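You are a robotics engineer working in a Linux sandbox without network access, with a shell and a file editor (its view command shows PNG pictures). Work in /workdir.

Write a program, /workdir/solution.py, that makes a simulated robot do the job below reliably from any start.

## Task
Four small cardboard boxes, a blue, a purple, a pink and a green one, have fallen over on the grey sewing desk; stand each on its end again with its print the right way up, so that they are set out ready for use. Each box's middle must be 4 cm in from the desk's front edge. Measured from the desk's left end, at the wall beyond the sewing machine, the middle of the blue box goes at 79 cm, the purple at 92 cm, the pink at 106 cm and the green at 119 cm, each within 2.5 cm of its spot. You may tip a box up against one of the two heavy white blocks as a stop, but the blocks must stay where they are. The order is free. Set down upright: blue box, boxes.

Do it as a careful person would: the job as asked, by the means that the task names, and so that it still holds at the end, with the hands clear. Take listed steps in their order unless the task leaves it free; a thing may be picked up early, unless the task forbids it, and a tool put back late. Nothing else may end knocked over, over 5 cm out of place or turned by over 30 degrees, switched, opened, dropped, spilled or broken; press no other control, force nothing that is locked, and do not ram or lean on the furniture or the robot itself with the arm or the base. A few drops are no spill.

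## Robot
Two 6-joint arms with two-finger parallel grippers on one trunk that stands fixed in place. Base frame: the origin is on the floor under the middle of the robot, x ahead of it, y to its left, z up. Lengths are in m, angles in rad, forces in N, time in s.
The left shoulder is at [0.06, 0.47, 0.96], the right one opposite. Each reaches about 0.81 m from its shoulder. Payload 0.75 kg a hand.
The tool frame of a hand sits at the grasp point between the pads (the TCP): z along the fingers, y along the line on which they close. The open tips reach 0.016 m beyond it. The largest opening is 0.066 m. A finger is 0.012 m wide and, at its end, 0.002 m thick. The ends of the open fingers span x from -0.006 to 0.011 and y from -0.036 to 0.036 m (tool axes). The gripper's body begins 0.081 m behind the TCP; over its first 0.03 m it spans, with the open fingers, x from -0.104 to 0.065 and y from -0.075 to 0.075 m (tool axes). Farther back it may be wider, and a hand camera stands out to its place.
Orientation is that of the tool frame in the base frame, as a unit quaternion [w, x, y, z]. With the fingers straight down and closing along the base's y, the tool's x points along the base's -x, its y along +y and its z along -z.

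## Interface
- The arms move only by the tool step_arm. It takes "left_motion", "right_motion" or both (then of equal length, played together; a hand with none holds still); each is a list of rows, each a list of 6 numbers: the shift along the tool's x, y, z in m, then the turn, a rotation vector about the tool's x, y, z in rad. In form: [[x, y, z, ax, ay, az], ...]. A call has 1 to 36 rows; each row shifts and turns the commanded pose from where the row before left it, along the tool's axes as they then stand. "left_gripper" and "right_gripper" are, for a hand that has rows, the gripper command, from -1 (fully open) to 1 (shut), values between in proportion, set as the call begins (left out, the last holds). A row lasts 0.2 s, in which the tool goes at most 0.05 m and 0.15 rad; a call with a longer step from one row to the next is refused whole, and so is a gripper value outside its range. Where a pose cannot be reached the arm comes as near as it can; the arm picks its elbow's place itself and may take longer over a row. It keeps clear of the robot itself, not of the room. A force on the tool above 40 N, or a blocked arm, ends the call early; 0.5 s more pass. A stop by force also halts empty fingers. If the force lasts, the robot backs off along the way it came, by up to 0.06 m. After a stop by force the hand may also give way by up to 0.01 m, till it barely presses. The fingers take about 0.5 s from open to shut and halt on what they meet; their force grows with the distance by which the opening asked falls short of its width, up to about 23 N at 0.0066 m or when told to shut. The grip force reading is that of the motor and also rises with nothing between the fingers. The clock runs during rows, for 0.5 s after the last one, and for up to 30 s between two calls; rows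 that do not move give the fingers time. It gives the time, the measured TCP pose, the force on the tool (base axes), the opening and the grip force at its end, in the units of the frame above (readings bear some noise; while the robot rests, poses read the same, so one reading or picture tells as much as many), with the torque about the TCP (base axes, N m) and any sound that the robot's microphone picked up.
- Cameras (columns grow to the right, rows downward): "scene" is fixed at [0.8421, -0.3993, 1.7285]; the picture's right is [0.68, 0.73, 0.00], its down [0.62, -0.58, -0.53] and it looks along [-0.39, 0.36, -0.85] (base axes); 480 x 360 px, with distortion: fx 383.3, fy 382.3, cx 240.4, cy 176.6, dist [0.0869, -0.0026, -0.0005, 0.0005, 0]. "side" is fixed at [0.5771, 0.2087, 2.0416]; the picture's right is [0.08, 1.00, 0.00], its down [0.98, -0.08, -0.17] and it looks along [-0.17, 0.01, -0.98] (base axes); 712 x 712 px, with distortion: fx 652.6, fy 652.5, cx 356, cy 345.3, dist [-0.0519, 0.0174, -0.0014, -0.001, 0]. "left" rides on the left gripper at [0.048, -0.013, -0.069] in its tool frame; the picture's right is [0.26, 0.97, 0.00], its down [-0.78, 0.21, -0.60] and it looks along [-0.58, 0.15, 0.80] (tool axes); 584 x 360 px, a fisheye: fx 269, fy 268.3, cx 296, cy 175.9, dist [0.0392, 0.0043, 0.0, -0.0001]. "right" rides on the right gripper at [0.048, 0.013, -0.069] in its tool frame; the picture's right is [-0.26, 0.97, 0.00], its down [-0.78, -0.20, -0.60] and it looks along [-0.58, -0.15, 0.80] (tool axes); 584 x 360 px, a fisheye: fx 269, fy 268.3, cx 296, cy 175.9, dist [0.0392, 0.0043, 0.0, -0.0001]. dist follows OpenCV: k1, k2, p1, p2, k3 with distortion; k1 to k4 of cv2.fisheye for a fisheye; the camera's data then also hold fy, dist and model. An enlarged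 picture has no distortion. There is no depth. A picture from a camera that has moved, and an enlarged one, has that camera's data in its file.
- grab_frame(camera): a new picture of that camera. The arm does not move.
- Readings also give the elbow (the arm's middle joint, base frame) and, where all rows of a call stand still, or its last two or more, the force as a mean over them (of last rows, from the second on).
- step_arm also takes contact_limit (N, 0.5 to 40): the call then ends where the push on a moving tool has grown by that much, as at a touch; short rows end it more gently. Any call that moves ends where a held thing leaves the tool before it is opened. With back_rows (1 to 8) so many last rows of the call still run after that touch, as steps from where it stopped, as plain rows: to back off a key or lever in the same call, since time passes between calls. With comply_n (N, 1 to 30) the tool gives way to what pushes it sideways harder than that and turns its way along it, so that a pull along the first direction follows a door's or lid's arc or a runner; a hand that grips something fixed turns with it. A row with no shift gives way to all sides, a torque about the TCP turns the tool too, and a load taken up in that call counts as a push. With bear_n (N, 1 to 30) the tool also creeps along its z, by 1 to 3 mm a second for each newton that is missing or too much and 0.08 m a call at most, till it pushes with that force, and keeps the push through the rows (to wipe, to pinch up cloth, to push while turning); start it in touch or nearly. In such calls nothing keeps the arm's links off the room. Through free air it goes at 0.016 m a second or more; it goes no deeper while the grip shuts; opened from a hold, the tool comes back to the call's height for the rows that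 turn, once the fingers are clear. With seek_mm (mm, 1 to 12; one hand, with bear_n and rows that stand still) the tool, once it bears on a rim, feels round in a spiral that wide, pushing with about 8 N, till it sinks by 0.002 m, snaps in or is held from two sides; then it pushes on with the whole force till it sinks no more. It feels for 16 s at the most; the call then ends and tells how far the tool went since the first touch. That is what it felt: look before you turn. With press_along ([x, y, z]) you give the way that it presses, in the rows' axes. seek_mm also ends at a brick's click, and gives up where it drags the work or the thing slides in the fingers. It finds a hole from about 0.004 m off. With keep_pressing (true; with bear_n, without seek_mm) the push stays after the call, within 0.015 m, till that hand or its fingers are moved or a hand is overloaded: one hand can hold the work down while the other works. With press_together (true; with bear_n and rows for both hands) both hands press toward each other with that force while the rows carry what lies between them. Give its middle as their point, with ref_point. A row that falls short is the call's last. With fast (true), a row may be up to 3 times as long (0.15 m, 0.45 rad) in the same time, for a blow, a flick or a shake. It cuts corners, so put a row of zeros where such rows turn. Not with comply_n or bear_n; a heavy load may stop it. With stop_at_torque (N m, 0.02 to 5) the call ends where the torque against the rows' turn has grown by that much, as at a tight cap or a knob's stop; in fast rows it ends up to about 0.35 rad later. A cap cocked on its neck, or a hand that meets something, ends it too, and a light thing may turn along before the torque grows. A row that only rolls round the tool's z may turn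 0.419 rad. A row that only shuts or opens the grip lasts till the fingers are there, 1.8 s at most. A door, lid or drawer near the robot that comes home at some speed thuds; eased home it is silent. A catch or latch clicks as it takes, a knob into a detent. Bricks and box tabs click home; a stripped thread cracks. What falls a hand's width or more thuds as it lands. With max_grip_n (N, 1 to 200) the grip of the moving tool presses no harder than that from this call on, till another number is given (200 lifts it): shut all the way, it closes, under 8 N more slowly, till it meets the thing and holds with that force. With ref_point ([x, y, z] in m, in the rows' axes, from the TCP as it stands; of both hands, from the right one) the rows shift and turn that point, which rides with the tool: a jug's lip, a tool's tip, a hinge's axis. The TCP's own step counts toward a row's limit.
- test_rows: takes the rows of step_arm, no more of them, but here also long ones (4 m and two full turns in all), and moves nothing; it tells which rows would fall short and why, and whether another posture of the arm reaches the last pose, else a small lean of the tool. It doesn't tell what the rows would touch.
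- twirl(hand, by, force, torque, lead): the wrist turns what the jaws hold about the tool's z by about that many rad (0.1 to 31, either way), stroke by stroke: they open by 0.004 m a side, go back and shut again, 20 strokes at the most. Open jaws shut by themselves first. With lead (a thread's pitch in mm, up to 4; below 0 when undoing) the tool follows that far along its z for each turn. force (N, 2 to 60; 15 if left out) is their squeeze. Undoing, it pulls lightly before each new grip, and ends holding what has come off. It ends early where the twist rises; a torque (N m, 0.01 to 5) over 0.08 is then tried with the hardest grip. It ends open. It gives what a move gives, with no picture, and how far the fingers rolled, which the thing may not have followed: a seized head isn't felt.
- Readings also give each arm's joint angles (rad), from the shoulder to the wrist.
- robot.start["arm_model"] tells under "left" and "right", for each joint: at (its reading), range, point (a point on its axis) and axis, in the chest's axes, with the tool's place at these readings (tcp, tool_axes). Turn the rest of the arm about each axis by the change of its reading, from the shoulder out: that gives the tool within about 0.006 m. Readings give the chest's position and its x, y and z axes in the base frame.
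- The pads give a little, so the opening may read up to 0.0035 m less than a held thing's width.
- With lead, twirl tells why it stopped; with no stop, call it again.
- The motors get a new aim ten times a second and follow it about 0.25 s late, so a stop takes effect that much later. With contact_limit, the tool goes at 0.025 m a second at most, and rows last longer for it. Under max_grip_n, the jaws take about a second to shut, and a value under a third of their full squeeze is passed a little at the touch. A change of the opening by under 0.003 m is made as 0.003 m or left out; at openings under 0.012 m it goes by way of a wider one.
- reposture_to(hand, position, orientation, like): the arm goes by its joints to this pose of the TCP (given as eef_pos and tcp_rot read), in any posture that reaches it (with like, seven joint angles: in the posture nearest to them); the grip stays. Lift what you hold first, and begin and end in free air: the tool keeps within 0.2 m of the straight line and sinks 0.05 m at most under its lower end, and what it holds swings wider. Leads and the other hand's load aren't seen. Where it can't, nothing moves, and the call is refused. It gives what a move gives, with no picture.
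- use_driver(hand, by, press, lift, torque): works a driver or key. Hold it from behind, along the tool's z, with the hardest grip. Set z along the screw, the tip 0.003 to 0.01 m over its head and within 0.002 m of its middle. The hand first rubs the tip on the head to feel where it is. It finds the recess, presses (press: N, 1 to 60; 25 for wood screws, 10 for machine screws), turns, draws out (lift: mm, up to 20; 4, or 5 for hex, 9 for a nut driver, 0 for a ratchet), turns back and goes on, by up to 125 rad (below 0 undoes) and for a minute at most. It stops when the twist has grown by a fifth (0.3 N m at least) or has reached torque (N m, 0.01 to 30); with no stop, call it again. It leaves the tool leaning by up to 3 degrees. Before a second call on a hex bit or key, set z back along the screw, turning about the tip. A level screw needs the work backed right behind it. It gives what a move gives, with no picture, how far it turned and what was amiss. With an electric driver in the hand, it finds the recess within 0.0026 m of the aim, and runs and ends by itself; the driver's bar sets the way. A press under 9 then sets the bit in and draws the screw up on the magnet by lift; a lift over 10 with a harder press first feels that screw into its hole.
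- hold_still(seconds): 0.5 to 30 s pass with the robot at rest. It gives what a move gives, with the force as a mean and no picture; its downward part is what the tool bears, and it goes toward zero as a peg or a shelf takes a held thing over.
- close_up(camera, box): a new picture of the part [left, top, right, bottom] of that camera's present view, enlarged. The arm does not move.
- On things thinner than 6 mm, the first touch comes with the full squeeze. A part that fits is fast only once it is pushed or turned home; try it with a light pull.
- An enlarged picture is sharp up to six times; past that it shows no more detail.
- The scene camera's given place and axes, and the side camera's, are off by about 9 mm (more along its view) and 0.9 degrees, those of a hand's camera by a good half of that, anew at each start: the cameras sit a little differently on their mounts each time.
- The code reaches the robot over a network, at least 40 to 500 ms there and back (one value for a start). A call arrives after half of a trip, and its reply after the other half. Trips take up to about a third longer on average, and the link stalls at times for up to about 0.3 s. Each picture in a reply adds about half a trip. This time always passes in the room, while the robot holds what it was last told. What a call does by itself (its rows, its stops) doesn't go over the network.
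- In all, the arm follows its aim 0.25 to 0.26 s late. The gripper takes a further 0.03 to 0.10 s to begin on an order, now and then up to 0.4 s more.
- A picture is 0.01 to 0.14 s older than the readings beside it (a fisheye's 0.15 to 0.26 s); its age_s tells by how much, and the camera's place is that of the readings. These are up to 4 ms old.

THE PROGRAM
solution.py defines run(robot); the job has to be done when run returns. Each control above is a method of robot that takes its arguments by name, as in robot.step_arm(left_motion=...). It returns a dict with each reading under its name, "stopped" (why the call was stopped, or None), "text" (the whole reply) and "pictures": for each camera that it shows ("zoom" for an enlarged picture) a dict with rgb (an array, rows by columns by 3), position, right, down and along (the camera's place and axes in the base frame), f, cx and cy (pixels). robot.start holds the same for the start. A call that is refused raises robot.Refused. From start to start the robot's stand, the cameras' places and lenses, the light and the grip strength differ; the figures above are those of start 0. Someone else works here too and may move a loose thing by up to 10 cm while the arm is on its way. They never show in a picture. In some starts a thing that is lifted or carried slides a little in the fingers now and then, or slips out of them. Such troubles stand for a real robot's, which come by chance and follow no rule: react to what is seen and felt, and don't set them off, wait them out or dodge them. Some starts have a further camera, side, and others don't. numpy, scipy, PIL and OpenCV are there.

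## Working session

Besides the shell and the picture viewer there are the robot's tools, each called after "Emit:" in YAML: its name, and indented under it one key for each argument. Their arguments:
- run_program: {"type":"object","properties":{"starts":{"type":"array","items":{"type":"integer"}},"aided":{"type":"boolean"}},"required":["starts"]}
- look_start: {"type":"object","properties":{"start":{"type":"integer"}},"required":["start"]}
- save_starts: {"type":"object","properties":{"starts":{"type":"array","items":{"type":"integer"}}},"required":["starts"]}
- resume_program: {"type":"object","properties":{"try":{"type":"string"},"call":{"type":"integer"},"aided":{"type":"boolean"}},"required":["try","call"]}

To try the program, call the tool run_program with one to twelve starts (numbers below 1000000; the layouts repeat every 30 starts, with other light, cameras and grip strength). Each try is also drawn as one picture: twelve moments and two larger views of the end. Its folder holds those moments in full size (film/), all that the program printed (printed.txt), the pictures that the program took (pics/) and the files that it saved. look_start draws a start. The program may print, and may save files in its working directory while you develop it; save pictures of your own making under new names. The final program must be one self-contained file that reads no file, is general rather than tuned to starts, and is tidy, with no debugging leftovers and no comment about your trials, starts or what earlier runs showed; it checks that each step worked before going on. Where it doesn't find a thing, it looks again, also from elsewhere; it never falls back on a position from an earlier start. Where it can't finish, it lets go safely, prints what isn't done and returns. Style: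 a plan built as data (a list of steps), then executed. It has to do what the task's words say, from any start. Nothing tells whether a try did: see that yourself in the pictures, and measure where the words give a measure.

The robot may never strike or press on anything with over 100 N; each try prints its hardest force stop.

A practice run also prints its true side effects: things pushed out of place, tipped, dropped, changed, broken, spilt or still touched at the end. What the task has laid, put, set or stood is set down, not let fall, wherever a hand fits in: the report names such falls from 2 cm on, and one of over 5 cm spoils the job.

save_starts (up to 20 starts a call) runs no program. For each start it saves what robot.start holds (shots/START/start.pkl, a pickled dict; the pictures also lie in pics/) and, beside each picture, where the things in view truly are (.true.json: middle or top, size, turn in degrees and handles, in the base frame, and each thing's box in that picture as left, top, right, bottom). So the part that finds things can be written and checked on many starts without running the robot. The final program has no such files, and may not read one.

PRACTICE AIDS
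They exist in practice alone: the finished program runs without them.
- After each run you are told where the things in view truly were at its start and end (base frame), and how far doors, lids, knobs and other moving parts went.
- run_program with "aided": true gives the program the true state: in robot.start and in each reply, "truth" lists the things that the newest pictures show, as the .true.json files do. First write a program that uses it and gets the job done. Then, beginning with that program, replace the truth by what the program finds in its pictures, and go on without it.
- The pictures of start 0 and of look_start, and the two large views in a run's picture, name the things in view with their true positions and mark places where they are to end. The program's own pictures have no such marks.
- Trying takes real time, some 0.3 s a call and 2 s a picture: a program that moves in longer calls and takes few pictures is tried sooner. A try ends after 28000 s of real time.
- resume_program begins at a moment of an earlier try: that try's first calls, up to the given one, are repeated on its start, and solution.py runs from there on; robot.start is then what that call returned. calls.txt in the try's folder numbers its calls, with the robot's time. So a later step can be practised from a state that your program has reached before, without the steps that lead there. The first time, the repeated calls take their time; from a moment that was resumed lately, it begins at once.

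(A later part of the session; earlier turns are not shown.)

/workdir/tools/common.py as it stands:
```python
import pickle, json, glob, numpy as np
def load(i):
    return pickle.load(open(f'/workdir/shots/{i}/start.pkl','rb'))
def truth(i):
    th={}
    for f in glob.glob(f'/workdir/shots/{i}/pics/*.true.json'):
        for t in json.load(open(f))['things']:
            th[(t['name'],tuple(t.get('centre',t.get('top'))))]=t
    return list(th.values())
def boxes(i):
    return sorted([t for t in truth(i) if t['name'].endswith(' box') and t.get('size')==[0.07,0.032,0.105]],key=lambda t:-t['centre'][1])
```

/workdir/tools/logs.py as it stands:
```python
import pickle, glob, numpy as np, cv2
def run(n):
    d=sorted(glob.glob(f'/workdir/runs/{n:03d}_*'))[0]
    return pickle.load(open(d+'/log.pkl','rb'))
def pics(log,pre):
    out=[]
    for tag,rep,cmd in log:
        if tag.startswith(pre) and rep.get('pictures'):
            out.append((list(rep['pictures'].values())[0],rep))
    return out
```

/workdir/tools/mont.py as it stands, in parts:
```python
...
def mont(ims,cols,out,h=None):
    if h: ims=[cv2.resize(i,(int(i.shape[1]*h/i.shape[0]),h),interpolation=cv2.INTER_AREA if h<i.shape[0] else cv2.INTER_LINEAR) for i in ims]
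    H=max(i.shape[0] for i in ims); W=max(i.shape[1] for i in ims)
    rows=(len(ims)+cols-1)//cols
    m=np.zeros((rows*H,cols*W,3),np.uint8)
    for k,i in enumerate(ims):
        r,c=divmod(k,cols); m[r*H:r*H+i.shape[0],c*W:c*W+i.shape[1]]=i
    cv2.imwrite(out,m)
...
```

Emit:
run_program:
  starts: [0,1,2,7,12,20]
  aided: true

```text
start 0: the program ran to its end; ended at 55 s after 40 calls; force stops 0; side effects: none; picture: runs/005_start0/film.png
truly, at the start (base frame, m): fabric dye box middle [0.537, 0.176, 0.755], turned -88.0 degrees; desk front top [0.47, 0.23, 0.72], turned -90.0 degrees; fabric dye box middle [0.539, -0.08, 0.755], turned 88.0 degrees; fabric dye box middle [0.54, 0.12, 0.755], turned 159.0 degrees; colour sheets box middle [0.54, -0.02, 0.755], turned -167.0 degrees
truly, at the end (base frame, m): fabric dye box middle [0.537, 0.176, 0.755], turned -88.0 degrees; desk front top [0.47, 0.23, 0.72], turned -90.0 degrees; fabric dye box middle [0.539, -0.08, 0.755], turned 88.0 degrees; fabric dye box middle [0.54, 0.12, 0.755], turned 159.0 degrees; colour sheets box middle [0.54, -0.02, 0.755], turned -167.0 degrees; salt block middle [0.64, -0.05, 0.75], turned -90.0 degrees; salt block middle [0.64, 0.15, 0.75], turned -90.0 degrees; contact plate of the iron dock middle [0.786, -0.3, 0.742], slid to -0.0 (shut 0.0, open 0.004); right sewing drawer middle [0.543, 0.149, 0.627], slid to 0.0 (shut 0.0, open 0.36)
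truly, parts that move: clothes peg jaw turns from 0 (shut) to 18 (open) degrees: -0 at the start, -0 to -0 on the way, -0 at the end; clothes peg jaw turns from 0 (shut) to 18 (open) degrees: -0 at the start, -0 to -0 on the way, -0 at the end; right sewing drawer slides from 0 (shut) to 360 (open) mm: 0 at the start, 0 to 0 on the way, 0 at the end; clothes peg jaw turns from 0 (shut) to 18 (open) degrees: -0 at the start, -0 to -0 on the way, -0 at the end; stitch dial turns from 0 (shut) to 180 (open) degrees: 0 at the start, 0 to 0 on the way, 0 at the end; clutch dial turns from 0 (shut) to 90 (open) degrees: 0 at the start, 0 to 0 on the way, 0 at the end; sewing machine switch turns from 0 (shut) to 50 (open) degrees: -0 at the start, -0 to -0 on the way, -0 at the end; left sewing drawer slides from 0 (shut) to 360 (open) mm: 0 at the start, 0 to 0 on the way, 0 at the end
05] err mm [ 3.4 -0.5 -2.4] deg [0.6 0.1 0.3] F [4.6, -7.5, 2.7] open 0.0659 0.0 stop None pics [] t 3.2
move right cmd [ 0.17 -0.22  1.05] err mm [ 1.   1.3 -2.2] deg [-0.5  0.1 -0.3] F [6.2, 11.7, 5.7] open 0.0659 0.0 stop None pics [] t 6.6
move left cmd [0.48 0.08 0.95] err mm [-0.4 -3.8  1.4] deg [-0.2 -0.1 -0.3] F [-2.3, 2.6, 1.6] open 0.0659 0.0 stop None pics [] t 12.1
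move left cmd [0.44 0.12 0.87] err mm [  1.3   2.2 -12.8] deg [1.2 1.  0.4] F [11.3, -13.4, -5.3] open 0.05 0.1 stop None pics [] t 14.6
move left cmd [0.46 0.12 0.83] err mm [ 3.  -1.6  5.1] deg [-0.2 -0.2  0.5] F [1.3, -1.1, 5.5] open 0.05 0.0 stop None pics [] t 16.3
move left cmd [0.44 0.29 0.95] err mm [ -2.3  -1.  -10.6] deg [ 0.3  1.6 -0. ] F [-1.1, 0.0, -8.2] open 0.0659 0.1 stop None pics [] t 19.2
move left cmd [0.42 0.55 0.95] err mm [-1.3 -1.6 -5.3] deg [-1.2  0.9 -0.4] F [-7.1, -2.4, -3.9] open 0.0659 0.0 stop None pics [] t 24.6
move left cmd [0.42 0.79 1.02] err mm [ 0.  -1.3 -6.8] deg [-1.4 -0.1  0. ] F [-16.5, -17.3, -9.2] open 0.0659 0.0 stop None pics [] t 27.7
move left cmd [0.42 0.79 0.82] err mm [ 1.3 -1.6 -2.8] deg [-1.2 -0.3  0. ] F [3.3, 2.6, 5.4] open 0.0659 0.0 stop None pics [] t 30.4
move left cmd [0.42 0.84 0.92] err mm [ 1.4 -2.7 -7.5] deg [-1.6 -0.2 -0.1] F [-16.7, -19.9, -4.2] open 0.0659 0.2 stop None pics [] t 32.5
move left cmd [0.42 0.64 0.82] err mm [ -4.6  -4.1 -14. ] deg [-2.   1.3 -0.4] F [13.9, 8.6, -5.2] open 0.0659 0.0 stop None pics [] t 35.4
move left cmd [0.44 0.45 0.84] err mm [-0.4 -2.8  1.3] deg [-0.7 -0.   0.6] F [-15.6, -0.3, 0.4] open 0.0659 0.0 stop None pics [] t 38.9
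move left cmd [0.44 0.45 0.84] err mm [-0.1 -2.8  1.3] deg [-0.8 -0.   0.5] F [-11.0, 0.6, 1.6] open 0.033 0.1 stop None pics [] t 40.5
move left cmd [0.39 0.4  1.  ] err mm [ 2.6 -1.5 -6.5] deg [-0.6  0.9  0.6] F [11.7, -1.9, -1.5] open 0.0659 0.1 stop None pics [] t 43.2
move left cmd [0.17 0.22 1.05] err mm [-3.6  1.2  0. ] deg [-0.  -0.5  0.1] F [-3.3, 9.7, -7.7] open 0.0659 0.0 stop None pics [] t 46.5
skip right [0.48, -0.020000000000000018, 0.95] None
move right cmd [ 0.44 -0.02  0.87] err mm [-2.5  1.7  5.1] deg [0.2 0.1 0.1] F [-6.9, -9.7, 2.3] open 0.05 0.1 stop None pics [] t 50.1
move right cmd [ 0.46 -0.02  0.83] err mm [0.7 1.6 7.9] deg [ 0.6 -0.1 -0.4] F [-1.0, -2.2, 4.6] open 0.05 0.0 stop None pics [] t 51.8
move right cmd [ 0.44 -0.16  0.95] err mm [ -3.7  -0.1 -15.4] deg [-1.1  1.7 -0.1] F [0.3, 1.5, -8.3] open 0.0659 0.0 stop None pics [] t 54.7

start 1: the program ran to its end; ended at 50 s after 40 calls; force stops 0; side effects: none; picture: runs/005_start1/film.png
truly, at the start (base frame, m): fabric dye box middle [0.487, 0.176, 0.755], turned 92.0 degrees; desk front top [0.42, 0.23, 0.72], turned -90.0 degrees; fabric dye box middle [0.489, -0.08, 0.755], turned 88.0 degrees; fabric dye box middle [0.49, 0.12, 0.755], turned 159.0 degrees; colour sheets box middle [0.49, -0.02, 0.755], turned -167.0 degrees; salt block middle [0.59, 0.15, 0.75], turned -90.0 degrees; clothes peg middle [0.585, 0.229, 0.725], turned -74.0 degrees; clothes peg jaw middle [0.594, 0.23, 0.725], turned to -0.0 degrees (shut 0.0, open 18.0); fabric-wrapped button blank middle [0.59, 0.33, 0.723], turned -90.0 degrees; clothes peg middle [0.615, 0.229, 0.725], turned -82.0 degrees; clothes peg jaw middle [0.624, 0.228, 0.725], turned to -0.0 degrees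 (shut 0.0, open 18.0); salt block middle [0.59, -0.05, 0.75], turned -90.0 degrees; stitch dial middle [0.678, 0.505, 0.945], turned to 0.0 degrees (shut 0.0, open 180.0)
truly, at the end (base frame, m): fabric dye box middle [0.487, 0.176, 0.755], turned 92.0 degrees; desk front top [0.42, 0.23, 0.72], turned -90.0 degrees; fabric dye box middle [0.489, -0.08, 0.755], turned 88.0 degrees; fabric dye box middle [0.49, 0.12, 0.755], turned 159.0 degrees; colour sheets box middle [0.49, -0.02, 0.755], turned -167.0 degrees; salt block middle [0.59, -0.05, 0.75], turned -90.0 degrees; salt block middle [0.59, 0.15, 0.75], turned -90.0 degrees; contact plate of the iron dock middle [0.736, -0.3, 0.742], slid to -0.0 (shut 0.0, open 0.004); right sewing drawer middle [0.493, 0.149, 0.627], slid to 0.0 (shut 0.0, open 0.36)
truly, parts that move: clothes peg jaw turns from 0 (shut) to 18 (open) degrees: -0 at the start, -0 to -0 on the way, -0 at the end; clothes peg jaw turns from 0 (shut) to 18 (open) degrees: -0 at the start, -0 to -0 on the way, -0 at the end; stitch dial turns from 0 (shut) to 180 (open) degrees: 0 at the start, 0 to 0 on the way, 0 at the end; right sewing drawer slides from 0 (shut) to 360 (open) mm: 0 at the start, 0 to 0 on the way, 0 at the end; clothes peg jaw turns from 0 (shut) to 18 (open) degrees: -0 at the start, -0 to -0 on the way, -0 at the end; clutch dial turns from 0 (shut) to 90 (open) degrees: 0 at the start, 0 to 0 on the way, 0 at the end; sewing machine switch turns from 0 (shut) to 50 (open) degrees: -0 at the start, -0 to -0 on the way, -0 at the end; left sewing drawer slides from 0 (shut) to 360 (open) mm: 0 at the start, 0 to 0 on the way, 0 at the end
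 0.22 1.05] err mm [ 1.1 -0.3 -1.4] deg [ 0.6 -0.1  0.8] F [6.3, -10.9, 6.0] open 0.066 0.1 stop None pics [] t 3.2
move right cmd [ 0.17 -0.22  1.05] err mm [ 1.5  0.6 -1.1] deg [-0.5  0.1 -0.4] F [6.6, 13.4, 7.2] open 0.066 0.1 stop None pics [] t 6.4
move left cmd [0.43 0.08 0.95] err mm [0.1 3.5 1.6] deg [-0.1 -0.3 -0.5] F [-17.2, 16.8, -6.1] open 0.066 0.1 stop None pics [] t 10.3
move left cmd [0.39 0.12 0.87] err mm [  0.7   3.5 -11. ] deg [1.4 0.7 0.2] F [8.1, -13.3, -5.1] open 0.0499 0.1 stop None pics [] t 12.6
move left cmd [0.41 0.12 0.83] err mm [1.7 0.3 7.7] deg [-0.2 -0.4  0.3] F [0.2, -1.8, 5.3] open 0.0499 0.0 stop None pics [] t 14.1
move left cmd [0.39 0.29 0.95] err mm [ -0.5   2.4 -11.3] deg [ 0.4  1.2 -0.2] F [-1.1, 1.1, -8.9] open 0.066 0.1 stop None pics [] t 16.8
move left cmd [0.37 0.55 0.95] err mm [ 1.  -2.  -0.6] deg [-0.7 -0.1 -0.3] F [-10.7, -2.3, -3.6] open 0.066 0.1 stop None pics [] t 21.8
move left cmd [0.37 0.79 1.02] err mm [ 0.9  0.1 -5.1] deg [-1.2  0.2  0.1] F [-11.7, -14.5, -7.1] open 0.066 0.2 stop None pics [] t 24.7
move left cmd [0.37 0.79 0.82] err mm [2.  0.7 0.2] deg [-1.  -0.2  0.2] F [1.6, 2.7, 4.7] open 0.066 0.1 stop None pics [] t 27.2
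move left cmd [0.37 0.84 0.92] err mm [ 0.8 -4.  -7.6] deg [-1.5  0.   0.1] F [-11.0, -15.9, -3.5] open 0.066 0.0 stop None pics [] t 29.0
move left cmd [0.37 0.64 0.82] err mm [ -0.1  -2.5 -10.4] deg [-1.9  1.2 -0.2] F [10.5, 7.6, -5.0] open 0.066 0.0 stop None pics [] t 31.7
move left cmd [0.39 0.45 0.84] err mm [-1.   0.8  1.2] deg [-0.6 -0.1  0.4] F [-11.8, -1.0, 0.3] open 0.066 0.0 stop None pics [] t 35.0
move left cmd [0.39 0.45 0.84] err mm [-1.   0.5  1.2] deg [-0.4 -0.1  0.1] F [-5.3, 0.2, 0.6] open 0.0331 0.0 stop None pics [] t 36.4
move left cmd [0.34 0.4  1.  ] err mm [-0.2  0.8 -5.3] deg [-0.1  0.7  0.3] F [7.1, -1.7, -2.6] open 0.066 0.1 stop None pics [] t 38.9
move left cmd [0.17 0.22 1.05] err mm [1.4 3.2 1.6] deg [-0.1 -0.5  0.4] F [-1.7, 8.9, -7.7] open 0.066 0.1 stop None pics [] t 42.1
skip right [0.43, -0.020000000000000018, 0.95] None
move right cmd [ 0.39 -0.02  0.87] err mm [-0.2 -0.6  3.8] deg [ 0.4 -0.3 -0. ] F [-9.7, -17.7, 0.5] open 0.0499 0.0 stop None pics [] t 45.4
move right cmd [ 0.41 -0.02  0.83] err mm [4.9 2.3 9.4] deg [ 0.8 -0.3 -0.3] F [0.1, 3.0, 5.0] open 0.0499 0.1 stop None pics [] t 46.9
move right cmd [ 0.39 -0.16  0.95] err mm [ -2.4  -0.3 -15.8] deg [-1.   1.2 -0.1] F [-1.2, 0.1, -9.5] open 0.066 0.1 stop None pics [] t 49.5

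start 2: the program ran to its end; ended at 54 s after 40 calls; force stops 0; side effects: none; picture: runs/005_start2/film.png
truly, at the start (base frame, m): fabric dye box middle [0.487, 0.126, 0.755], turned 92.0 degrees; desk front top [0.42, 0.18, 0.72], turned -90.0 degrees; fabric dye box middle [0.489, -0.13, 0.755], turned 88.0 degrees; fabric dye box middle [0.49, 0.07, 0.755], turned 159.0 degrees; colour sheets box middle [0.49, -0.07, 0.755], turned -167.0 degrees; salt block middle [0.59, -0.1, 0.75], turned -90.0 degrees; salt block middle [0.59, 0.1, 0.75], turned -90.0 degrees
truly, at the end (base frame, m): fabric dye box middle [0.487, 0.126, 0.755], turned 92.0 degrees; desk front top [0.42, 0.18, 0.72], turned -90.0 degrees; fabric dye box middle [0.489, -0.13, 0.755], turned 88.0 degrees; fabric dye box middle [0.49, 0.07, 0.755], turned 159.0 degrees; colour sheets box middle [0.49, -0.07, 0.755], turned -167.0 degrees; salt block middle [0.59, -0.1, 0.75], turned -90.0 degrees; salt block middle [0.59, 0.1, 0.75], turned -90.0 degrees; contact plate of the iron dock middle [0.736, -0.35, 0.742], slid to -0.0 (shut 0.0, open 0.004)
truly, parts that move: right sewing drawer slides from 0 (shut) to 360 (open) mm: 0 at the start, 0 to 0 on the way, 0 at the end; clothes peg jaw turns from 0 (shut) to 18 (open) degrees: -0 at the start, -0 to -0 on the way, -0 at the end; clothes peg jaw turns from 0 (shut) to 18 (open) degrees: -0 at the start, -0 to -0 on the way, -0 at the end; clothes peg jaw turns from 0 (shut) to 18 (open) degrees: -0 at the start, -0 to -0 on the way, -0 at the end; stitch dial turns from 0 (shut) to 180 (open) degrees: 0 at the start, 0 to 0 on the way, 0 at the end; clutch dial turns from 0 (shut) to 90 (open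) degrees: 0 at the start, 0 to 0 on the way, 0 at the end; sewing machine switch turns from 0 (shut) to 50 (open) degrees: -0 at the start, -0 to -0 on the way, -0 at the end; left sewing drawer slides from 0 (shut) to 360 (open) mm: 0 at the start, 0 to 0 on the way, 0 at the end
 1.  -2.7 -2. ] deg [0.6 0.2 0.3] F [4.9, -11.5, 5.1] open 0.0659 0.0 stop None pics [] t 3.2
move right cmd [ 0.17 -0.22  1.05] err mm [ 1.3  2.3 -1.6] deg [-0.5 -0.  -0.3] F [6.3, 11.1, 4.5] open 0.0659 0.0 stop None pics [] t 6.5
skip left [0.43, 0.030000000000000027, 0.95] None
move left cmd [0.39 0.07 0.87] err mm [-1.8 -1.3  3.7] deg [-0.3 -0.1 -0.2] F [-7.6, 13.5, 1.4] open 0.05 0.0 stop None pics [] t 11.9
move left cmd [0.41 0.07 0.83] err mm [ 2.  -0.9  8. ] deg [-0.7 -0.5  0.5] F [0.4, -1.6, 5.8] open 0.05 0.0 stop None pics [] t 13.6
move left cmd [0.39 0.24 0.95] err mm [ -2.2   1.3 -12.7] deg [ 0.4  1.3 -0. ] F [2.0, -3.1, -8.1] open 0.0659 0.1 stop None pics [] t 16.5
move left cmd [0.37 0.55 0.95] err mm [-2.2 -2.  -7.2] deg [-1.3  0.8 -0.2] F [-4.9, -2.7, -6.0] open 0.0659 0.1 stop None pics [] t 21.8
move left cmd [0.37 0.74 1.02] err mm [-1.   0.4 -7.5] deg [-1.4 -0.1 -0.1] F [-10.8, -12.3, -5.1] open 0.0659 0.0 stop None pics [] t 24.4
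move left cmd [0.37 0.74 0.82] err mm [-0.4 -3.1 -3.6] deg [-1.3 -0.4  0.1] F [1.6, 2.4, 6.6] open 0.0659 0.1 stop None pics [] t 27.1
move left cmd [0.37 0.79 0.92] err mm [ -0.8  -6.1 -25.8] deg [-3.4  1.2  0.1] F [-0.1, -0.9, -8.9] open 0.0659 0.1 stop None pics [] t 29.2
move left cmd [0.37 0.59 0.82] err mm [ -1.2  -3.3 -11.2] deg [-2.1  1.2 -0.3] F [12.4, 7.7, -6.4] open 0.0659 0.0 stop None pics [] t 32.1
move left cmd [0.39 0.45 0.84] err mm [-0.4 -1.4  0.7] deg [-0.7 -0.5  0.5] F [-12.9, -0.3, 1.2] open 0.0659 0.0 stop None pics [] t 35.6
move left cmd [0.39 0.45 0.84] err mm [-0.1 -1.4  0.8] deg [-0.9 -0.5  0.4] F [-8.3, 0.1, 3.8] open 0.0331 0.1 stop None pics [] t 37.3
move left cmd [0.34 0.4  1.  ] err mm [-1.3  0.8 -8.3] deg [-0.8  1.4  0.7] F [1.9, 0.3, -9.5] open 0.0659 0.0 stop None pics [] t 39.9
move left cmd [0.17 0.22 1.05] err mm [-1.2  3.7  0.1] deg [-0.5 -0.6  0.4] F [-3.3, 10.3, -6.5] open 0.0659 0.0 stop None pics [] t 43.2
move right cmd [ 0.43 -0.07  0.95] err mm [-2.   0.3  2.2] deg [ 0.2 -0.2  0.5] F [-19.3, -20.6, -6.1] open 0.0659 0.0 stop None pics [] t 46.4
move right cmd [ 0.39 -0.07  0.87] err mm [ -0.9  -3.5 -12.7] deg [-1.6  1.  -0.3] F [9.4, 16.7, -3.9] open 0.05 0.0 stop None pics [] t 48.9
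move right cmd [ 0.41 -0.07  0.83] err mm [ 1.2 -0.1  6.3] deg [ 0.5 -0.5 -0.3] F [1.6, 2.8, 5.1] open 0.05 0.1 stop None pics [] t 50.6
move right cmd [ 0.39 -0.21  0.95] err mm [ -2.5   0.6 -12.3] deg [-0.8  1.3  0.1] F [0.2, 0.6, -9.4] open 0.0659 0.0 stop None pics [] t 53.5

start 7: the program ran to its end; ended at 55 s after 40 calls; force stops 0; side effects: none; picture: runs/005_start7/film.png
truly, at the start (base frame, m): fabric dye box middle [0.487, 0.176, 0.755], turned -88.0 degrees; desk front top [0.42, 0.23, 0.72], turned -90.0 degrees; fabric dye box middle [0.489, -0.08, 0.755], turned 88.0 degrees; fabric dye box middle [0.49, 0.12, 0.755], turned 159.0 degrees; colour sheets box middle [0.49, -0.02, 0.755], turned -167.0 degrees; salt block middle [0.59, 0.15, 0.75], turned -90.0 degrees; clothes peg middle [0.585, 0.229, 0.725], turned -74.0 degrees; clothes peg jaw middle [0.594, 0.23, 0.725], turned to -0.0 degrees (shut 0.0, open 18.0); clothes peg middle [0.615, 0.229, 0.725], turned -82.0 degrees; fabric-wrapped button blank middle [0.59, 0.33, 0.723], turned -90.0 degrees; clothes peg jaw middle [0.624, 0.228, 0.725], turned to -0.0 degrees (shut 0.0, open 18.0); clothes peg middle [0.645, 0.23, 0.725], turned -90.0 degrees; stitch dial middle [0.678, 0.505, 0.945], turned to 0.0 degrees (shut 0.0, open 180.0)
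truly, at the end (base frame, m): fabric dye box middle [0.487, 0.176, 0.755], turned -88.0 degrees; desk front top [0.42, 0.23, 0.72], turned -90.0 degrees; fabric dye box middle [0.489, -0.08, 0.755], turned 88.0 degrees; fabric dye box middle [0.49, 0.12, 0.755], turned 159.0 degrees; colour sheets box middle [0.49, -0.02, 0.755], turned -167.0 degrees; salt block middle [0.59, -0.05, 0.75], turned -90.0 degrees; salt block middle [0.59, 0.15, 0.75], turned -90.0 degrees; contact plate of the iron dock middle [0.736, -0.3, 0.742], slid to -0.0 (shut 0.0, open 0.004); right sewing drawer middle [0.493, 0.149, 0.627], slid to 0.0 (shut 0.0, open 0.36)
truly, parts that move: clothes peg jaw turns from 0 (shut) to 18 (open) degrees: -0 at the start, -0 to -0 on the way, -0 at the end; clothes peg jaw turns from 0 (shut) to 18 (open) degrees: -0 at the start, -0 to -0 on the way, -0 at the end; stitch dial turns from 0 (shut) to 180 (open) degrees: 0 at the start, 0 to 0 on the way, 0 at the end; right sewing drawer slides from 0 (shut) to 360 (open) mm: 0 at the start, 0 to 0 on the way, 0 at the end; clothes peg jaw turns from 0 (shut) to 18 (open) degrees: -0 at the start, -0 to -0 on the way, -0 at the end; clutch dial turns from 0 (shut) to 90 (open) degrees: 0 at the start, 0 to 0 on the way, 0 at the end; sewing machine switch turns from 0 (shut) to 50 (open) degrees: -0 at the start, -0 to -0 on the way, -0 at the end; left sewing drawer slides from 0 (shut) to 360 (open) mm: 0 at the start, 0 to 0 on the way, 0 at the end
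0.17 0.22 1.05] err mm [ 0.9 -1.8 -3.1] deg [ 0.9 -0.1  0.3] F [5.4, -10.9, 4.0] open 0.066 0.1 stop None pics [] t 3.2
move right cmd [ 0.17 -0.22  1.05] err mm [1.6 1.1 0.4] deg [-0.4 -0.1 -0.7] F [6.7, 10.3, 7.0] open 0.066 0.0 stop None pics [] t 6.5
move left cmd [0.43 0.08 0.95] err mm [0.6 0.2 2.1] deg [-0.1 -0.3 -0.6] F [-18.9, 19.2, -5.6] open 0.066 0.1 stop None pics [] t 11.9
move left cmd [0.39 0.12 0.87] err mm [  0.2   3.7 -10.3] deg [1.5 0.9 0.1] F [10.0, -13.6, -4.9] open 0.05 0.0 stop None pics [] t 14.5
move left cmd [0.41 0.12 0.83] err mm [2.2 0.4 8.4] deg [-0.4 -0.4  0.4] F [1.8, -1.9, 6.2] open 0.05 0.0 stop None pics [] t 16.2
move left cmd [0.39 0.29 0.95] err mm [-0.5  1.6 -8.3] deg [ 0.4  1.1 -0.1] F [-1.5, -0.3, -8.8] open 0.066 0.0 stop None pics [] t 19.2
move left cmd [0.37 0.55 0.95] err mm [-1.9 -2.9 -4.9] deg [-1.   0.6 -0.3] F [-4.7, -2.3, -6.7] open 0.066 0.1 stop None pics [] t 24.5
move left cmd [0.37 0.79 1.02] err mm [ 0.1 -2.7 -6.6] deg [-1.  -0.  -0.1] F [-12.3, -15.5, -7.6] open 0.066 0.0 stop None pics [] t 27.6
move left cmd [0.37 0.79 0.82] err mm [ 0.  -3.6 -1. ] deg [-0.9 -0.3  0. ] F [1.7, 4.0, 5.0] open 0.066 0.1 stop None pics [] t 30.4
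move left cmd [0.37 0.84 0.92] err mm [-0.1 -3.9 -7.5] deg [-1.3 -0.2 -0.1] F [-12.4, -16.8, -2.6] open 0.066 0.0 stop None pics [] t 32.5
move left cmd [0.37 0.64 0.82] err mm [ -4.5  -1.9 -13.1] deg [-1.8  1.  -0.3] F [12.1, 8.8, -6.2] open 0.066 0.1 stop None pics [] t 35.5
move left cmd [0.39 0.45 0.84] err mm [-0.6 -1.5  1.3] deg [-0.5 -0.3  0.3] F [-13.3, -0.9, 2.0] open 0.066 0.0 stop None pics [] t 39.0
move left cmd [0.39 0.45 0.84] err mm [-0.2 -1.4  1.4] deg [-0.6 -0.4  0.1] F [-8.7, -1.0, 1.6] open 0.033 0.0 stop None pics [] t 40.7
move left cmd [0.34 0.4  1.  ] err mm [-1.7  1.  -7.8] deg [-0.3  1.   0.1] F [6.7, -0.1, -4.9] open 0.066 0.1 stop None pics [] t 43.5
move left cmd [0.17 0.22 1.05] err mm [-2.   2.4 -2. ] deg [-0.2 -0.6  0.5] F [-3.5, 10.9, -8.2] open 0.066 0.0 stop None pics [] t 46.7
skip right [0.43, -0.020000000000000018, 0.95] None
move right cmd [ 0.39 -0.02  0.87] err mm [-3.3  0.2  1.8] deg [0.2 0.1 0.5] F [-10.4, -18.6, 0.2] open 0.05 0.1 stop None pics [] t 50.2
move right cmd [ 0.41 -0.02  0.83] err mm [-1.1  0.6  7.1] deg [ 0.5 -0.1 -0.3] F [1.7, 1.6, 5.3] open 0.05 0.0 stop None pics [] t 51.9
move right cmd [ 0.39 -0.16  0.95] err mm [ -1.9   0.5 -10. ] deg [-0.7  1.3  0.2] F [-3.3, -2.3, -8.7] open 0.066 0.1 stop None pics [] t 54.9

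start 12: the program ran to its end; ended at 55 s after 40 calls; force stops 0; side effects: none; picture: runs/005_start12/film.png
truly, at the start (base frame, m): fabric dye box middle [0.487, 0.176, 0.755], turned 92.0 degrees; desk front top [0.42, 0.23, 0.72], turned -90.0 degrees; fabric dye box middle [0.489, -0.08, 0.755], turned 88.0 degrees; fabric dye box middle [0.49, 0.12, 0.755], turned 159.0 degrees; colour sheets box middle [0.49, -0.02, 0.755], turned -167.0 degrees; salt block middle [0.59, -0.05, 0.75], turned -90.0 degrees; salt block middle [0.59, 0.15, 0.75], turned -90.0 degrees
truly, at the end (base frame, m): fabric dye box middle [0.487, 0.176, 0.755], turned 92.0 degrees; desk front top [0.42, 0.23, 0.72], turned -90.0 degrees; fabric dye box middle [0.489, -0.08, 0.755], turned 88.0 degrees; fabric dye box middle [0.49, 0.12, 0.755], turned 159.0 degrees; colour sheets box middle [0.49, -0.02, 0.755], turned -167.0 degrees; salt block middle [0.59, -0.05, 0.75], turned -90.0 degrees; salt block middle [0.59, 0.15, 0.75], turned -90.0 degrees; contact plate of the iron dock middle [0.736, -0.3, 0.742], slid to -0.0 (shut 0.0, open 0.004)
truly, parts that move: clothes peg jaw turns from 0 (shut) to 18 (open) degrees: -0 at the start, -0 to -0 on the way, -0 at the end; clothes peg jaw turns from 0 (shut) to 18 (open) degrees: -0 at the start, -0 to -0 on the way, -0 at the end; right sewing drawer slides from 0 (shut) to 360 (open) mm: 0 at the start, 0 to 0 on the way, 0 at the end; clothes peg jaw turns from 0 (shut) to 18 (open) degrees: -0 at the start, -0 to -0 on the way, -0 at the end; stitch dial turns from 0 (shut) to 180 (open) degrees: 0 at the start, 0 to 0 on the way, 0 at the end; clutch dial turns from 0 (shut) to 90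 (open) degrees: 0 at the start, 0 to 0 on the way, 0 at the end; sewing machine switch turns from 0 (shut) to 50 (open) degrees: -0 at the start, -0 to -0 on the way, -0 at the end; left sewing drawer slides from 0 (shut) to 360 (open) mm: 0 at the start, 0 to 0 on the way, 0 at the end
 [ 0.8 -2.  -1.3] deg [ 0.6 -0.1  0.3] F [5.1, -11.4, 6.0] open 0.0659 0.0 stop None pics [] t 3.2
move right cmd [ 0.17 -0.22  1.05] err mm [ 0.5  1.5 -2.3] deg [-0.6  0.1 -0.3] F [5.4, 11.4, 6.4] open 0.0659 0.1 stop None pics [] t 6.5
move left cmd [0.43 0.08 0.95] err mm [-1.3  0.9  2.8] deg [ 0.  -0.2 -0.5] F [-9.0, 8.4, -0.6] open 0.0659 0.1 stop None pics [] t 11.8
move left cmd [0.39 0.12 0.87] err mm [ 0.5  4.2 -9.1] deg [1.2 0.7 0.1] F [9.9, -13.5, -3.7] open 0.0499 0.0 stop None pics [] t 14.3
move left cmd [0.41 0.12 0.83] err mm [ 3.2 -1.3  6.8] deg [-0.5 -0.5  0.6] F [1.4, -2.6, 5.8] open 0.0499 0.1 stop None pics [] t 16.0
move left cmd [0.39 0.29 0.95] err mm [-1.6 -0.  -9.8] deg [ 0.7  1.3 -0. ] F [-0.9, -0.4, -9.3] open 0.0659 0.0 stop None pics [] t 18.9
move left cmd [0.37 0.55 0.95] err mm [-3.1 -3.4 -3.9] deg [-1.1  0.6 -0.2] F [-6.9, -2.3, -6.0] open 0.0659 0.0 stop None pics [] t 24.2
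move left cmd [0.37 0.79 1.02] err mm [-0.7 -2.2 -6.6] deg [-1.3 -0.2  0. ] F [-11.8, -14.6, -6.7] open 0.0659 0.0 stop None pics [] t 27.3
move left cmd [0.37 0.79 0.82] err mm [ 0.5 -1.9 -2. ] deg [-1.1 -0.5  0.3] F [2.0, 4.1, 6.2] open 0.0659 0.1 stop None pics [] t 30.0
move left cmd [0.37 0.84 0.92] err mm [  0.   -4.5 -10. ] deg [-1.8 -0.2  0.1] F [-10.9, -15.0, -3.7] open 0.0659 0.0 stop None pics [] t 32.2
move left cmd [0.37 0.64 0.82] err mm [ -1.9  -4.8 -10.4] deg [-2.   0.8 -0.2] F [10.7, 8.7, -4.9] open 0.0659 0.1 stop None pics [] t 35.1
move left cmd [0.39 0.45 0.84] err mm [-1.2  0.3  0.4] deg [-0.7 -0.5  0.7] F [-12.8, 0.2, 1.3] open 0.0659 0.0 stop None pics [] t 38.6
move left cmd [0.39 0.45 0.84] err mm [-1.3 -0.6  0.5] deg [-0.7 -0.4  0.4] F [-11.1, 0.3, 1.4] open 0.033 0.0 stop None pics [] t 40.3
move left cmd [0.34 0.4  1.  ] err mm [-3.1  1.7 -7. ] deg [-0.5  1.1  0.5] F [1.4, 0.7, -9.6] open 0.0659 0.1 stop None pics [] t 43.0
move left cmd [0.17 0.22 1.05] err mm [-1.7  2.3 -0.6] deg [-0.3 -0.5  0.3] F [-4.6, 9.1, -7.6] open 0.0659 0.1 stop None pics [] t 46.3
skip right [0.43, -0.020000000000000018, 0.95] None
move right cmd [ 0.39 -0.02  0.87] err mm [-2.  -0.6  2.8] deg [ 0.5 -0.1  0. ] F [-8.6, -17.3, 0.7] open 0.0499 0.3 stop None pics [] t 49.7
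move right cmd [ 0.41 -0.02  0.83] err mm [1.9 1.9 7.1] deg [ 0.5 -0.2 -0.3] F [3.4, 4.2, 5.0] open 0.0499 0.0 stop None pics [] t 51.4
move right cmd [ 0.39 -0.16  0.95] err mm [ -2.6  -0.8 -14.3] deg [-0.7  1.4 -0.1] F [-0.3, 0.6, -7.7] open 0.0659 0.1 stop None pics [] t 54.3

start 20: the program ran to its end; ended at 49 s after 40 calls; force stops 0; side effects: none; picture: runs/005_start20/film.png
truly, at the start (base frame, m): fabric dye box middle [0.487, 0.126, 0.755], turned 92.0 degrees; desk front top [0.42, 0.18, 0.72], turned -90.0 degrees; fabric dye box middle [0.489, -0.13, 0.755], turned 88.0 degrees; fabric dye box middle [0.49, 0.07, 0.755], turned 159.0 degrees; colour sheets box middle [0.49, -0.07, 0.755], turned -167.0 degrees; salt block middle [0.59, -0.1, 0.75], turned -90.0 degrees
truly, at the end (base frame, m): fabric dye box middle [0.487, 0.126, 0.755], turned 92.0 degrees; desk front top [0.42, 0.18, 0.72], turned -90.0 degrees; fabric dye box middle [0.489, -0.13, 0.755], turned 88.0 degrees; fabric dye box middle [0.49, 0.07, 0.755], turned 159.0 degrees; colour sheets box middle [0.49, -0.07, 0.755], turned -167.0 degrees; salt block middle [0.59, -0.1, 0.75], turned -90.0 degrees; salt block middle [0.59, 0.1, 0.75], turned -90.0 degrees; contact plate of the iron dock middle [0.736, -0.35, 0.742], slid to -0.0 (shut 0.0, open 0.004); right sewing drawer middle [0.493, 0.099, 0.627], slid to 0.0 (shut 0.0, open 0.36)
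truly, parts that move: right sewing drawer slides from 0 (shut) to 360 (open) mm: 0 at the start, 0 to 0 on the way, 0 at the end; clothes peg jaw turns from 0 (shut) to 18 (open) degrees: -0 at the start, -0 to -0 on the way, -0 at the end; clothes peg jaw turns from 0 (shut) to 18 (open) degrees: -0 at the start, -0 to -0 on the way, -0 at the end; clothes peg jaw turns from 0 (shut) to 18 (open) degrees: -0 at the start, -0 to -0 on the way, -0 at the end; stitch dial turns from 0 (shut) to 180 (open) degrees: 0 at the start, 0 to 0 on the way, 0 at the end; clutch dial turns from 0 (shut) to 90 (open) degrees: 0 at the start, 0 to 0 on the way, 0 at the end; sewing machine switch turns from 0 (shut) to 50 (open) degrees: -0 at the start, -0 to -0 on the way, -0 at the end; left sewing drawer slides from 0 (shut) to 360 (open) mm: 0 at the start, 0 to 0 on the way, 0 at the end
 [0.17 0.22 1.05] err mm [ 0.4 -1.5 -1.2] deg [0.6 0.1 0.5] F [5.3, -10.5, 4.8] open 0.066 0.0 stop None pics [] t 3.2
move right cmd [ 0.17 -0.22  1.05] err mm [ 2.4  0.9 -2.7] deg [-0.5 -0.1 -0.6] F [6.1, 11.6, 5.6] open 0.066 0.0 stop None pics [] t 6.3
skip left [0.43, 0.030000000000000027, 0.95] None
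move left cmd [0.39 0.07 0.87] err mm [-1.1  0.4  4.1] deg [-0.3  0.1 -0.2] F [-7.2, 12.0, 0.9] open 0.05 0.0 stop None pics [] t 10.7
move left cmd [0.41 0.07 0.83] err mm [ 2.3 -1.7  7.4] deg [-0.5 -0.4  0.3] F [1.8, -1.3, 5.6] open 0.05 0.1 stop None pics [] t 12.1
move left cmd [0.39 0.24 0.95] err mm [ -1.9   1.7 -10.5] deg [0.7 1.2 0.1] F [0.2, -0.8, -8.7] open 0.066 0.0 stop None pics [] t 14.8
move left cmd [0.37 0.55 0.95] err mm [-3.  -1.9 -5.2] deg [-1.2  0.6 -0.3] F [-5.8, -2.5, -5.8] open 0.066 0.2 stop None pics [] t 19.8
move left cmd [0.37 0.74 1.02] err mm [-0.5 -1.9 -7.7] deg [-1.4 -0.1 -0.1] F [-10.9, -10.9, -5.9] open 0.066 0.0 stop None pics [] t 22.2
move left cmd [0.37 0.74 0.82] err mm [ 0.4 -2.8 -4.2] deg [-1.2 -0.5 -0. ] F [2.1, 2.9, 4.8] open 0.066 0.0 stop None pics [] t 24.7
move left cmd [0.37 0.79 0.92] err mm [ -0.6  -5.8 -21.8] deg [-3.  1. -0.] F [-1.0, -1.2, -8.0] open 0.066 0.0 stop None pics [] t 26.5
move left cmd [0.37 0.59 0.82] err mm [-1.3 -3.4 -9.2] deg [-1.8  1.  -0.3] F [10.1, 6.8, -5.9] open 0.066 0.1 stop None pics [] t 29.2
move left cmd [0.39 0.45 0.84] err mm [-1.7 -1.6  0.8] deg [-1.1 -0.4  0.6] F [-11.7, -0.1, 0.9] open 0.066 0.0 stop None pics [] t 32.4
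move left cmd [0.39 0.45 0.84] err mm [-1.6 -1.8  0.7] deg [-0.8 -0.2  0. ] F [-11.6, 0.2, 1.4] open 0.033 0.1 stop None pics [] t 33.9
move left cmd [0.34 0.4  1.  ] err mm [-0.9  1.1 -7.1] deg [-0.8  1.1  0.6] F [1.4, 0.1, -7.5] open 0.066 0.0 stop None pics [] t 36.3
move left cmd [0.17 0.22 1.05] err mm [-0.8  4.   0. ] deg [-0.5 -0.4  0.4] F [-2.8, 8.5, -7.1] open 0.066 0.1 stop None pics [] t 39.4
move right cmd [ 0.43 -0.07  0.95] err mm [-0.4  1.9  2.8] deg [ 0.3 -0.5  0.3] F [-18.1, -20.2, -5.9] open 0.066 0.0 stop None pics [] t 42.6
move right cmd [ 0.39 -0.07  0.87] err mm [  1.   -1.4 -13.5] deg [-1.4  0.7 -0.2] F [9.7, 16.7, -3.7] open 0.05 0.1 stop None pics [] t 45.0
move right cmd [ 0.41 -0.07  0.83] err mm [3.7 1.5 7.1] deg [ 0.7 -0.4 -0.2] F [1.2, 2.5, 5.5] open 0.05 0.1 stop None pics [] t 46.4
move right cmd [ 0.39 -0.21  0.95] err mm [ -2.1  -0.1 -11.9] deg [-0.8  1.3  0.3] F [1.0, 1.2, -9.4] open 0.066 0.0 stop None pics [] t 49.0
```

```bash
cd /workdir; cat >> tools/logs.py <<'E'
def run_s(n,s):
    return pickle.load(open(f'/workdir/runs/{n:03d}_start{s}/log.pkl','rb'))
E
python3 - <<'E'
import sys; sys.path.insert(0,'/workdir/tools')
from logs import *; from mont import mont
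ims=[];w=[]
for s in (0,1,2,7,12,20):
    st,log=run_s(5,s)
    a=pics(log,'all'); ims.append(a[0][0]['rgb'][:,:,::-1])
    if s in(2,7): ims.append(a[1][0]['rgb'][:,:,::-1])
    if s in(0,2,12): w+=[c['rgb'][:,:,::-1] for c,_ in pics(log,'wall')[:4]]
mont(ims,4,'/workdir/view/a.png',420)
mont(w,4,'/workdir/view/b.png',270)
E
```

```text
(no output)
```

View /workdir/view/a.png

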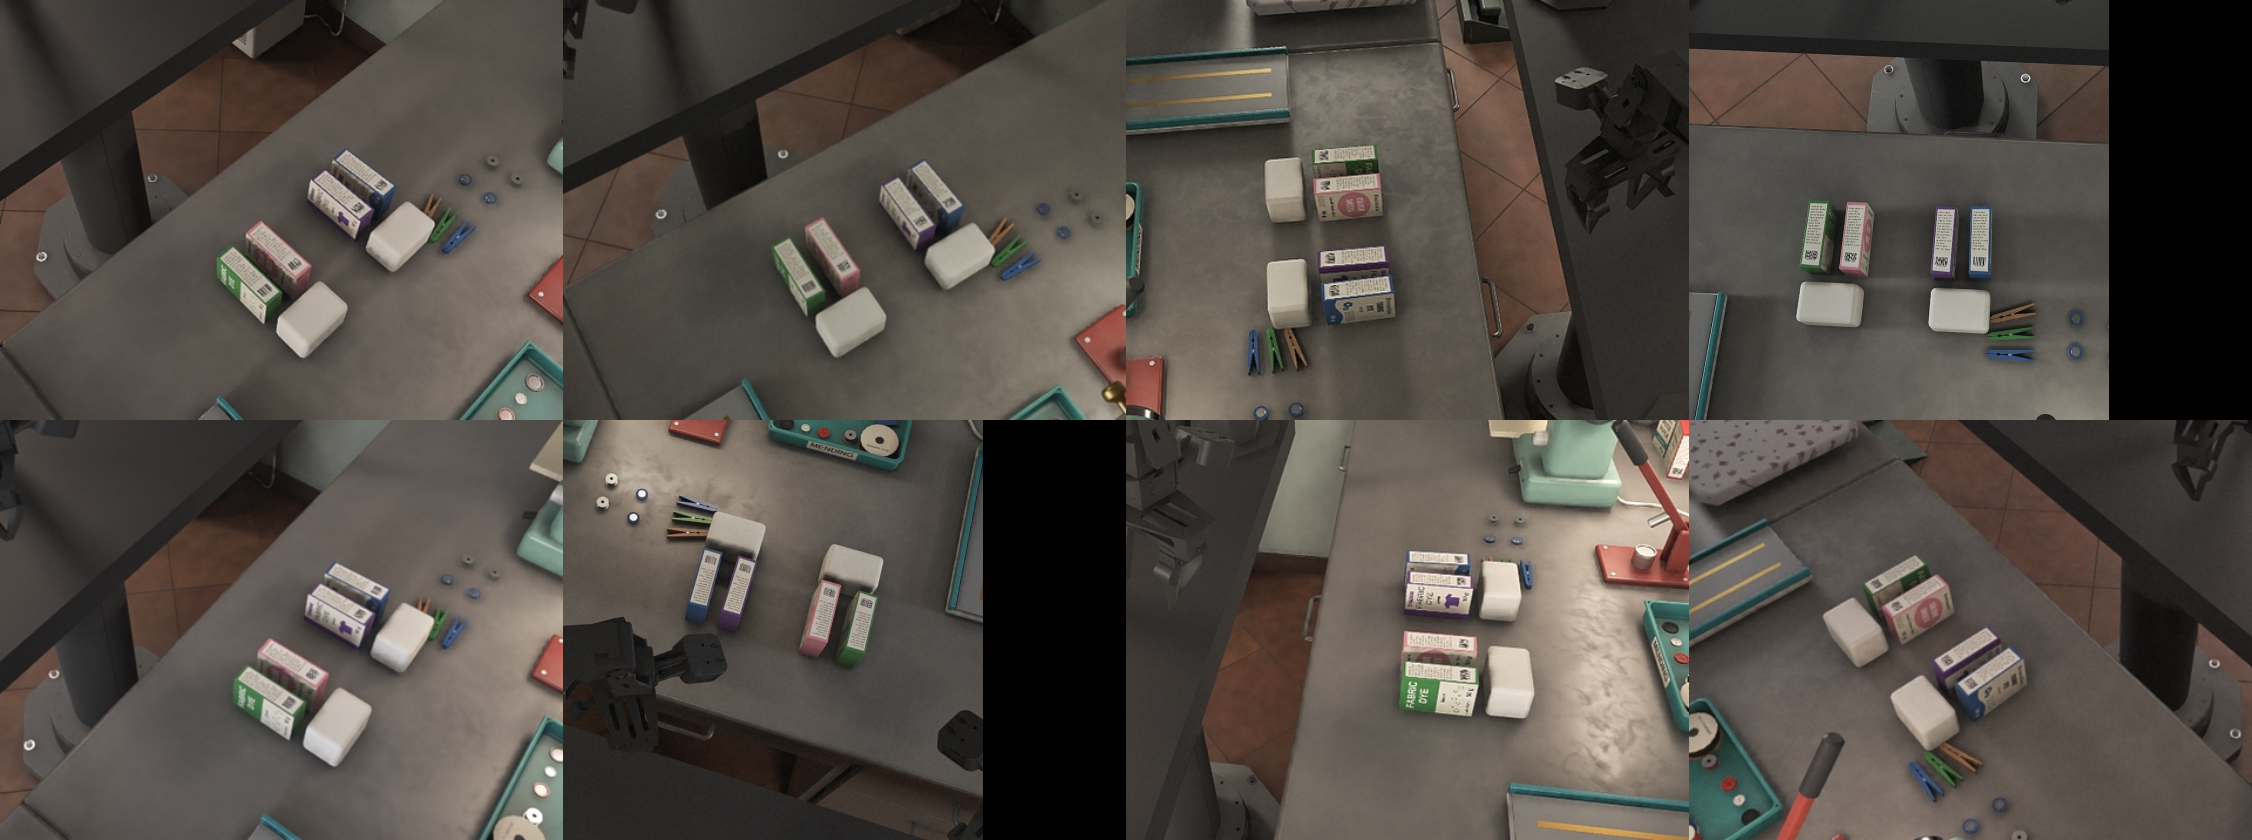

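View /workdir/view/b.png

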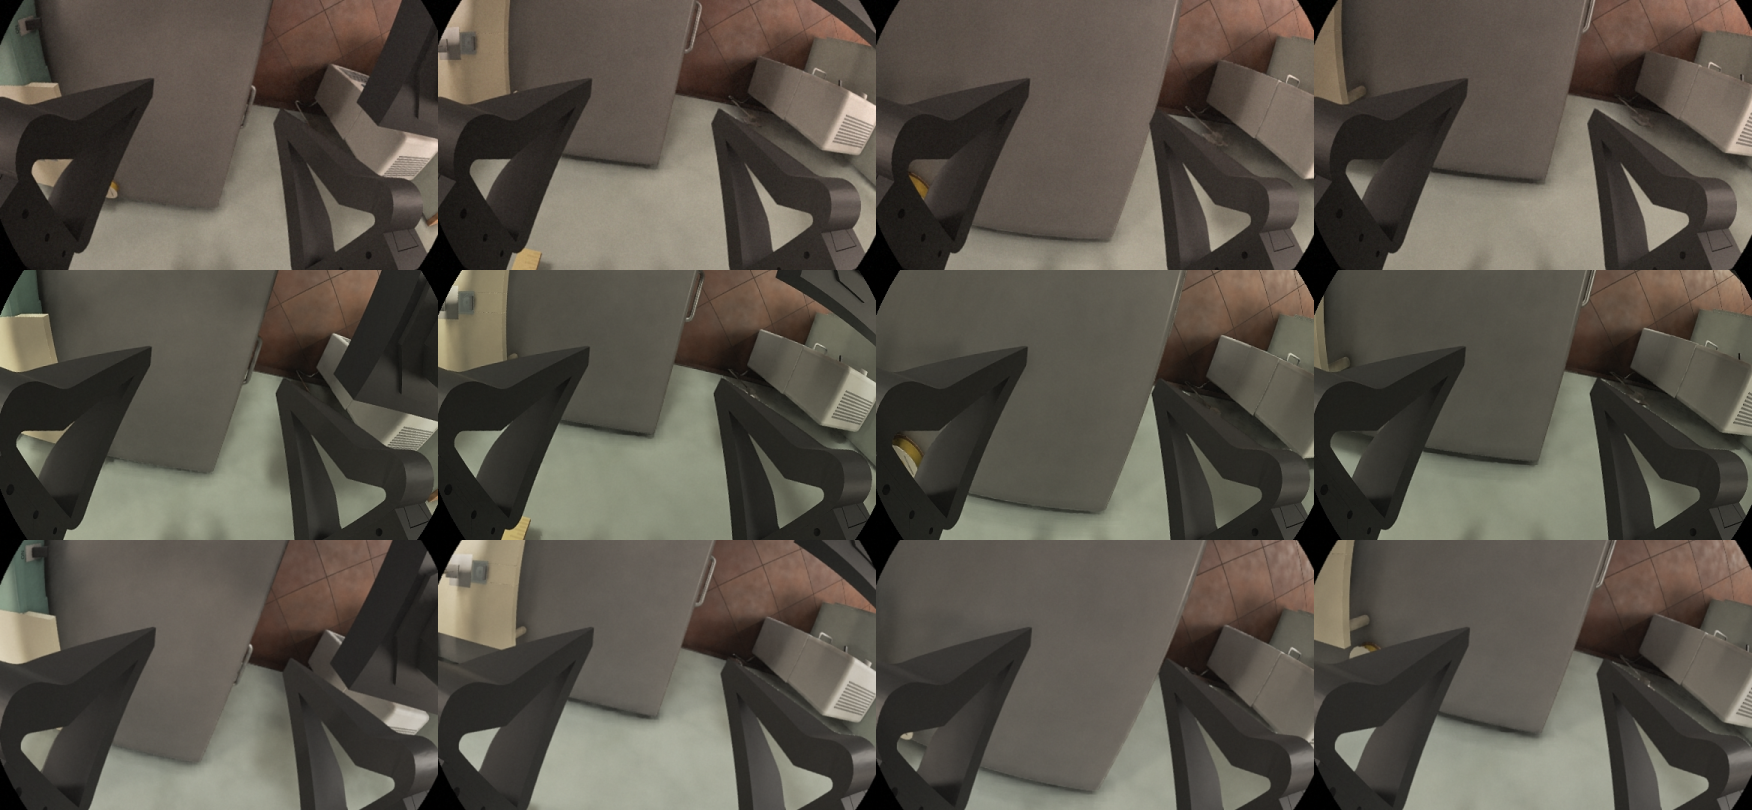

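```bash
cd /workdir; python3 - <<'E'
import sys; sys.path.insert(0,'/workdir/tools')
from logs import *; from mont import mont
from common import *
import cv2
# chroma histogram per picture kind
def chroma(rgb):
    x=cv2.GaussianBlur(rgb.astype(np.float32),(0,0),0.7)+4
    l=np.log(x); d=l-l.mean(2,keepdims=True)
    g=np.exp(np.median(d.reshape(-1,3),0)); x=x/g
    s=x.sum(2)/3+8
    return (x[...,0]-(x[...,1]+x[...,2])/2)/s/1.5, (x[...,1]-x[...,2])/s/np.sqrt(3), x
outs=[]
for s in (0,1,2,7,12,20):
    st,log=run_s(5,s)
    for kind in('pair','view'):
        H=np.zeros((280,280)); C=np.zeros((280,280,3))
        for c,_ in pics(log,kind):
            a,b,x=chroma(c['rgb']); i=np.clip((140-b*140).astype(int),0,279).ravel(); j=np.clip((140+a*140).astype(int),0,279).ravel()
            np.add.at(H,(i,j),1); np.add.at(C,(i,j),x.reshape(-1,3)/x.max(2).reshape(-1,1))
        im=(C/np.maximum(H,1)[...,None]*np.clip(np.log1p(H)/5.5,0,1)[...,None]*255).astype(np.uint8)[:,:,::-1].copy()
        for r in(0.2,0.4,0.6): cv2.circle(im,(140,140),int(r*140),(90,90,90),1)
        for t in range(0,360,30): cv2.line(im,(int(140+100*np.cos(np.radians(t))),int(140-100*np.sin(np.radians(t)))),(int(140+140*np.cos(np.radians(t))),int(140-140*np.sin(np.radians(t)))),(120,120,120),1)
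        outs.append(im)
mont(outs[0::2]+outs[1::2],6,'/workdir/view/a.png')
ims=[]
for s,k in ((12,0),(12,1),(2,0),(2,1)):
    st,log=run_s(5,s); ims.append(pics(log,'pair')[k][0]['rgb'][:,:,::-1])
mont(ims,2,'/workdir/view/b.png',540)
E
```

```text
(no output)
```

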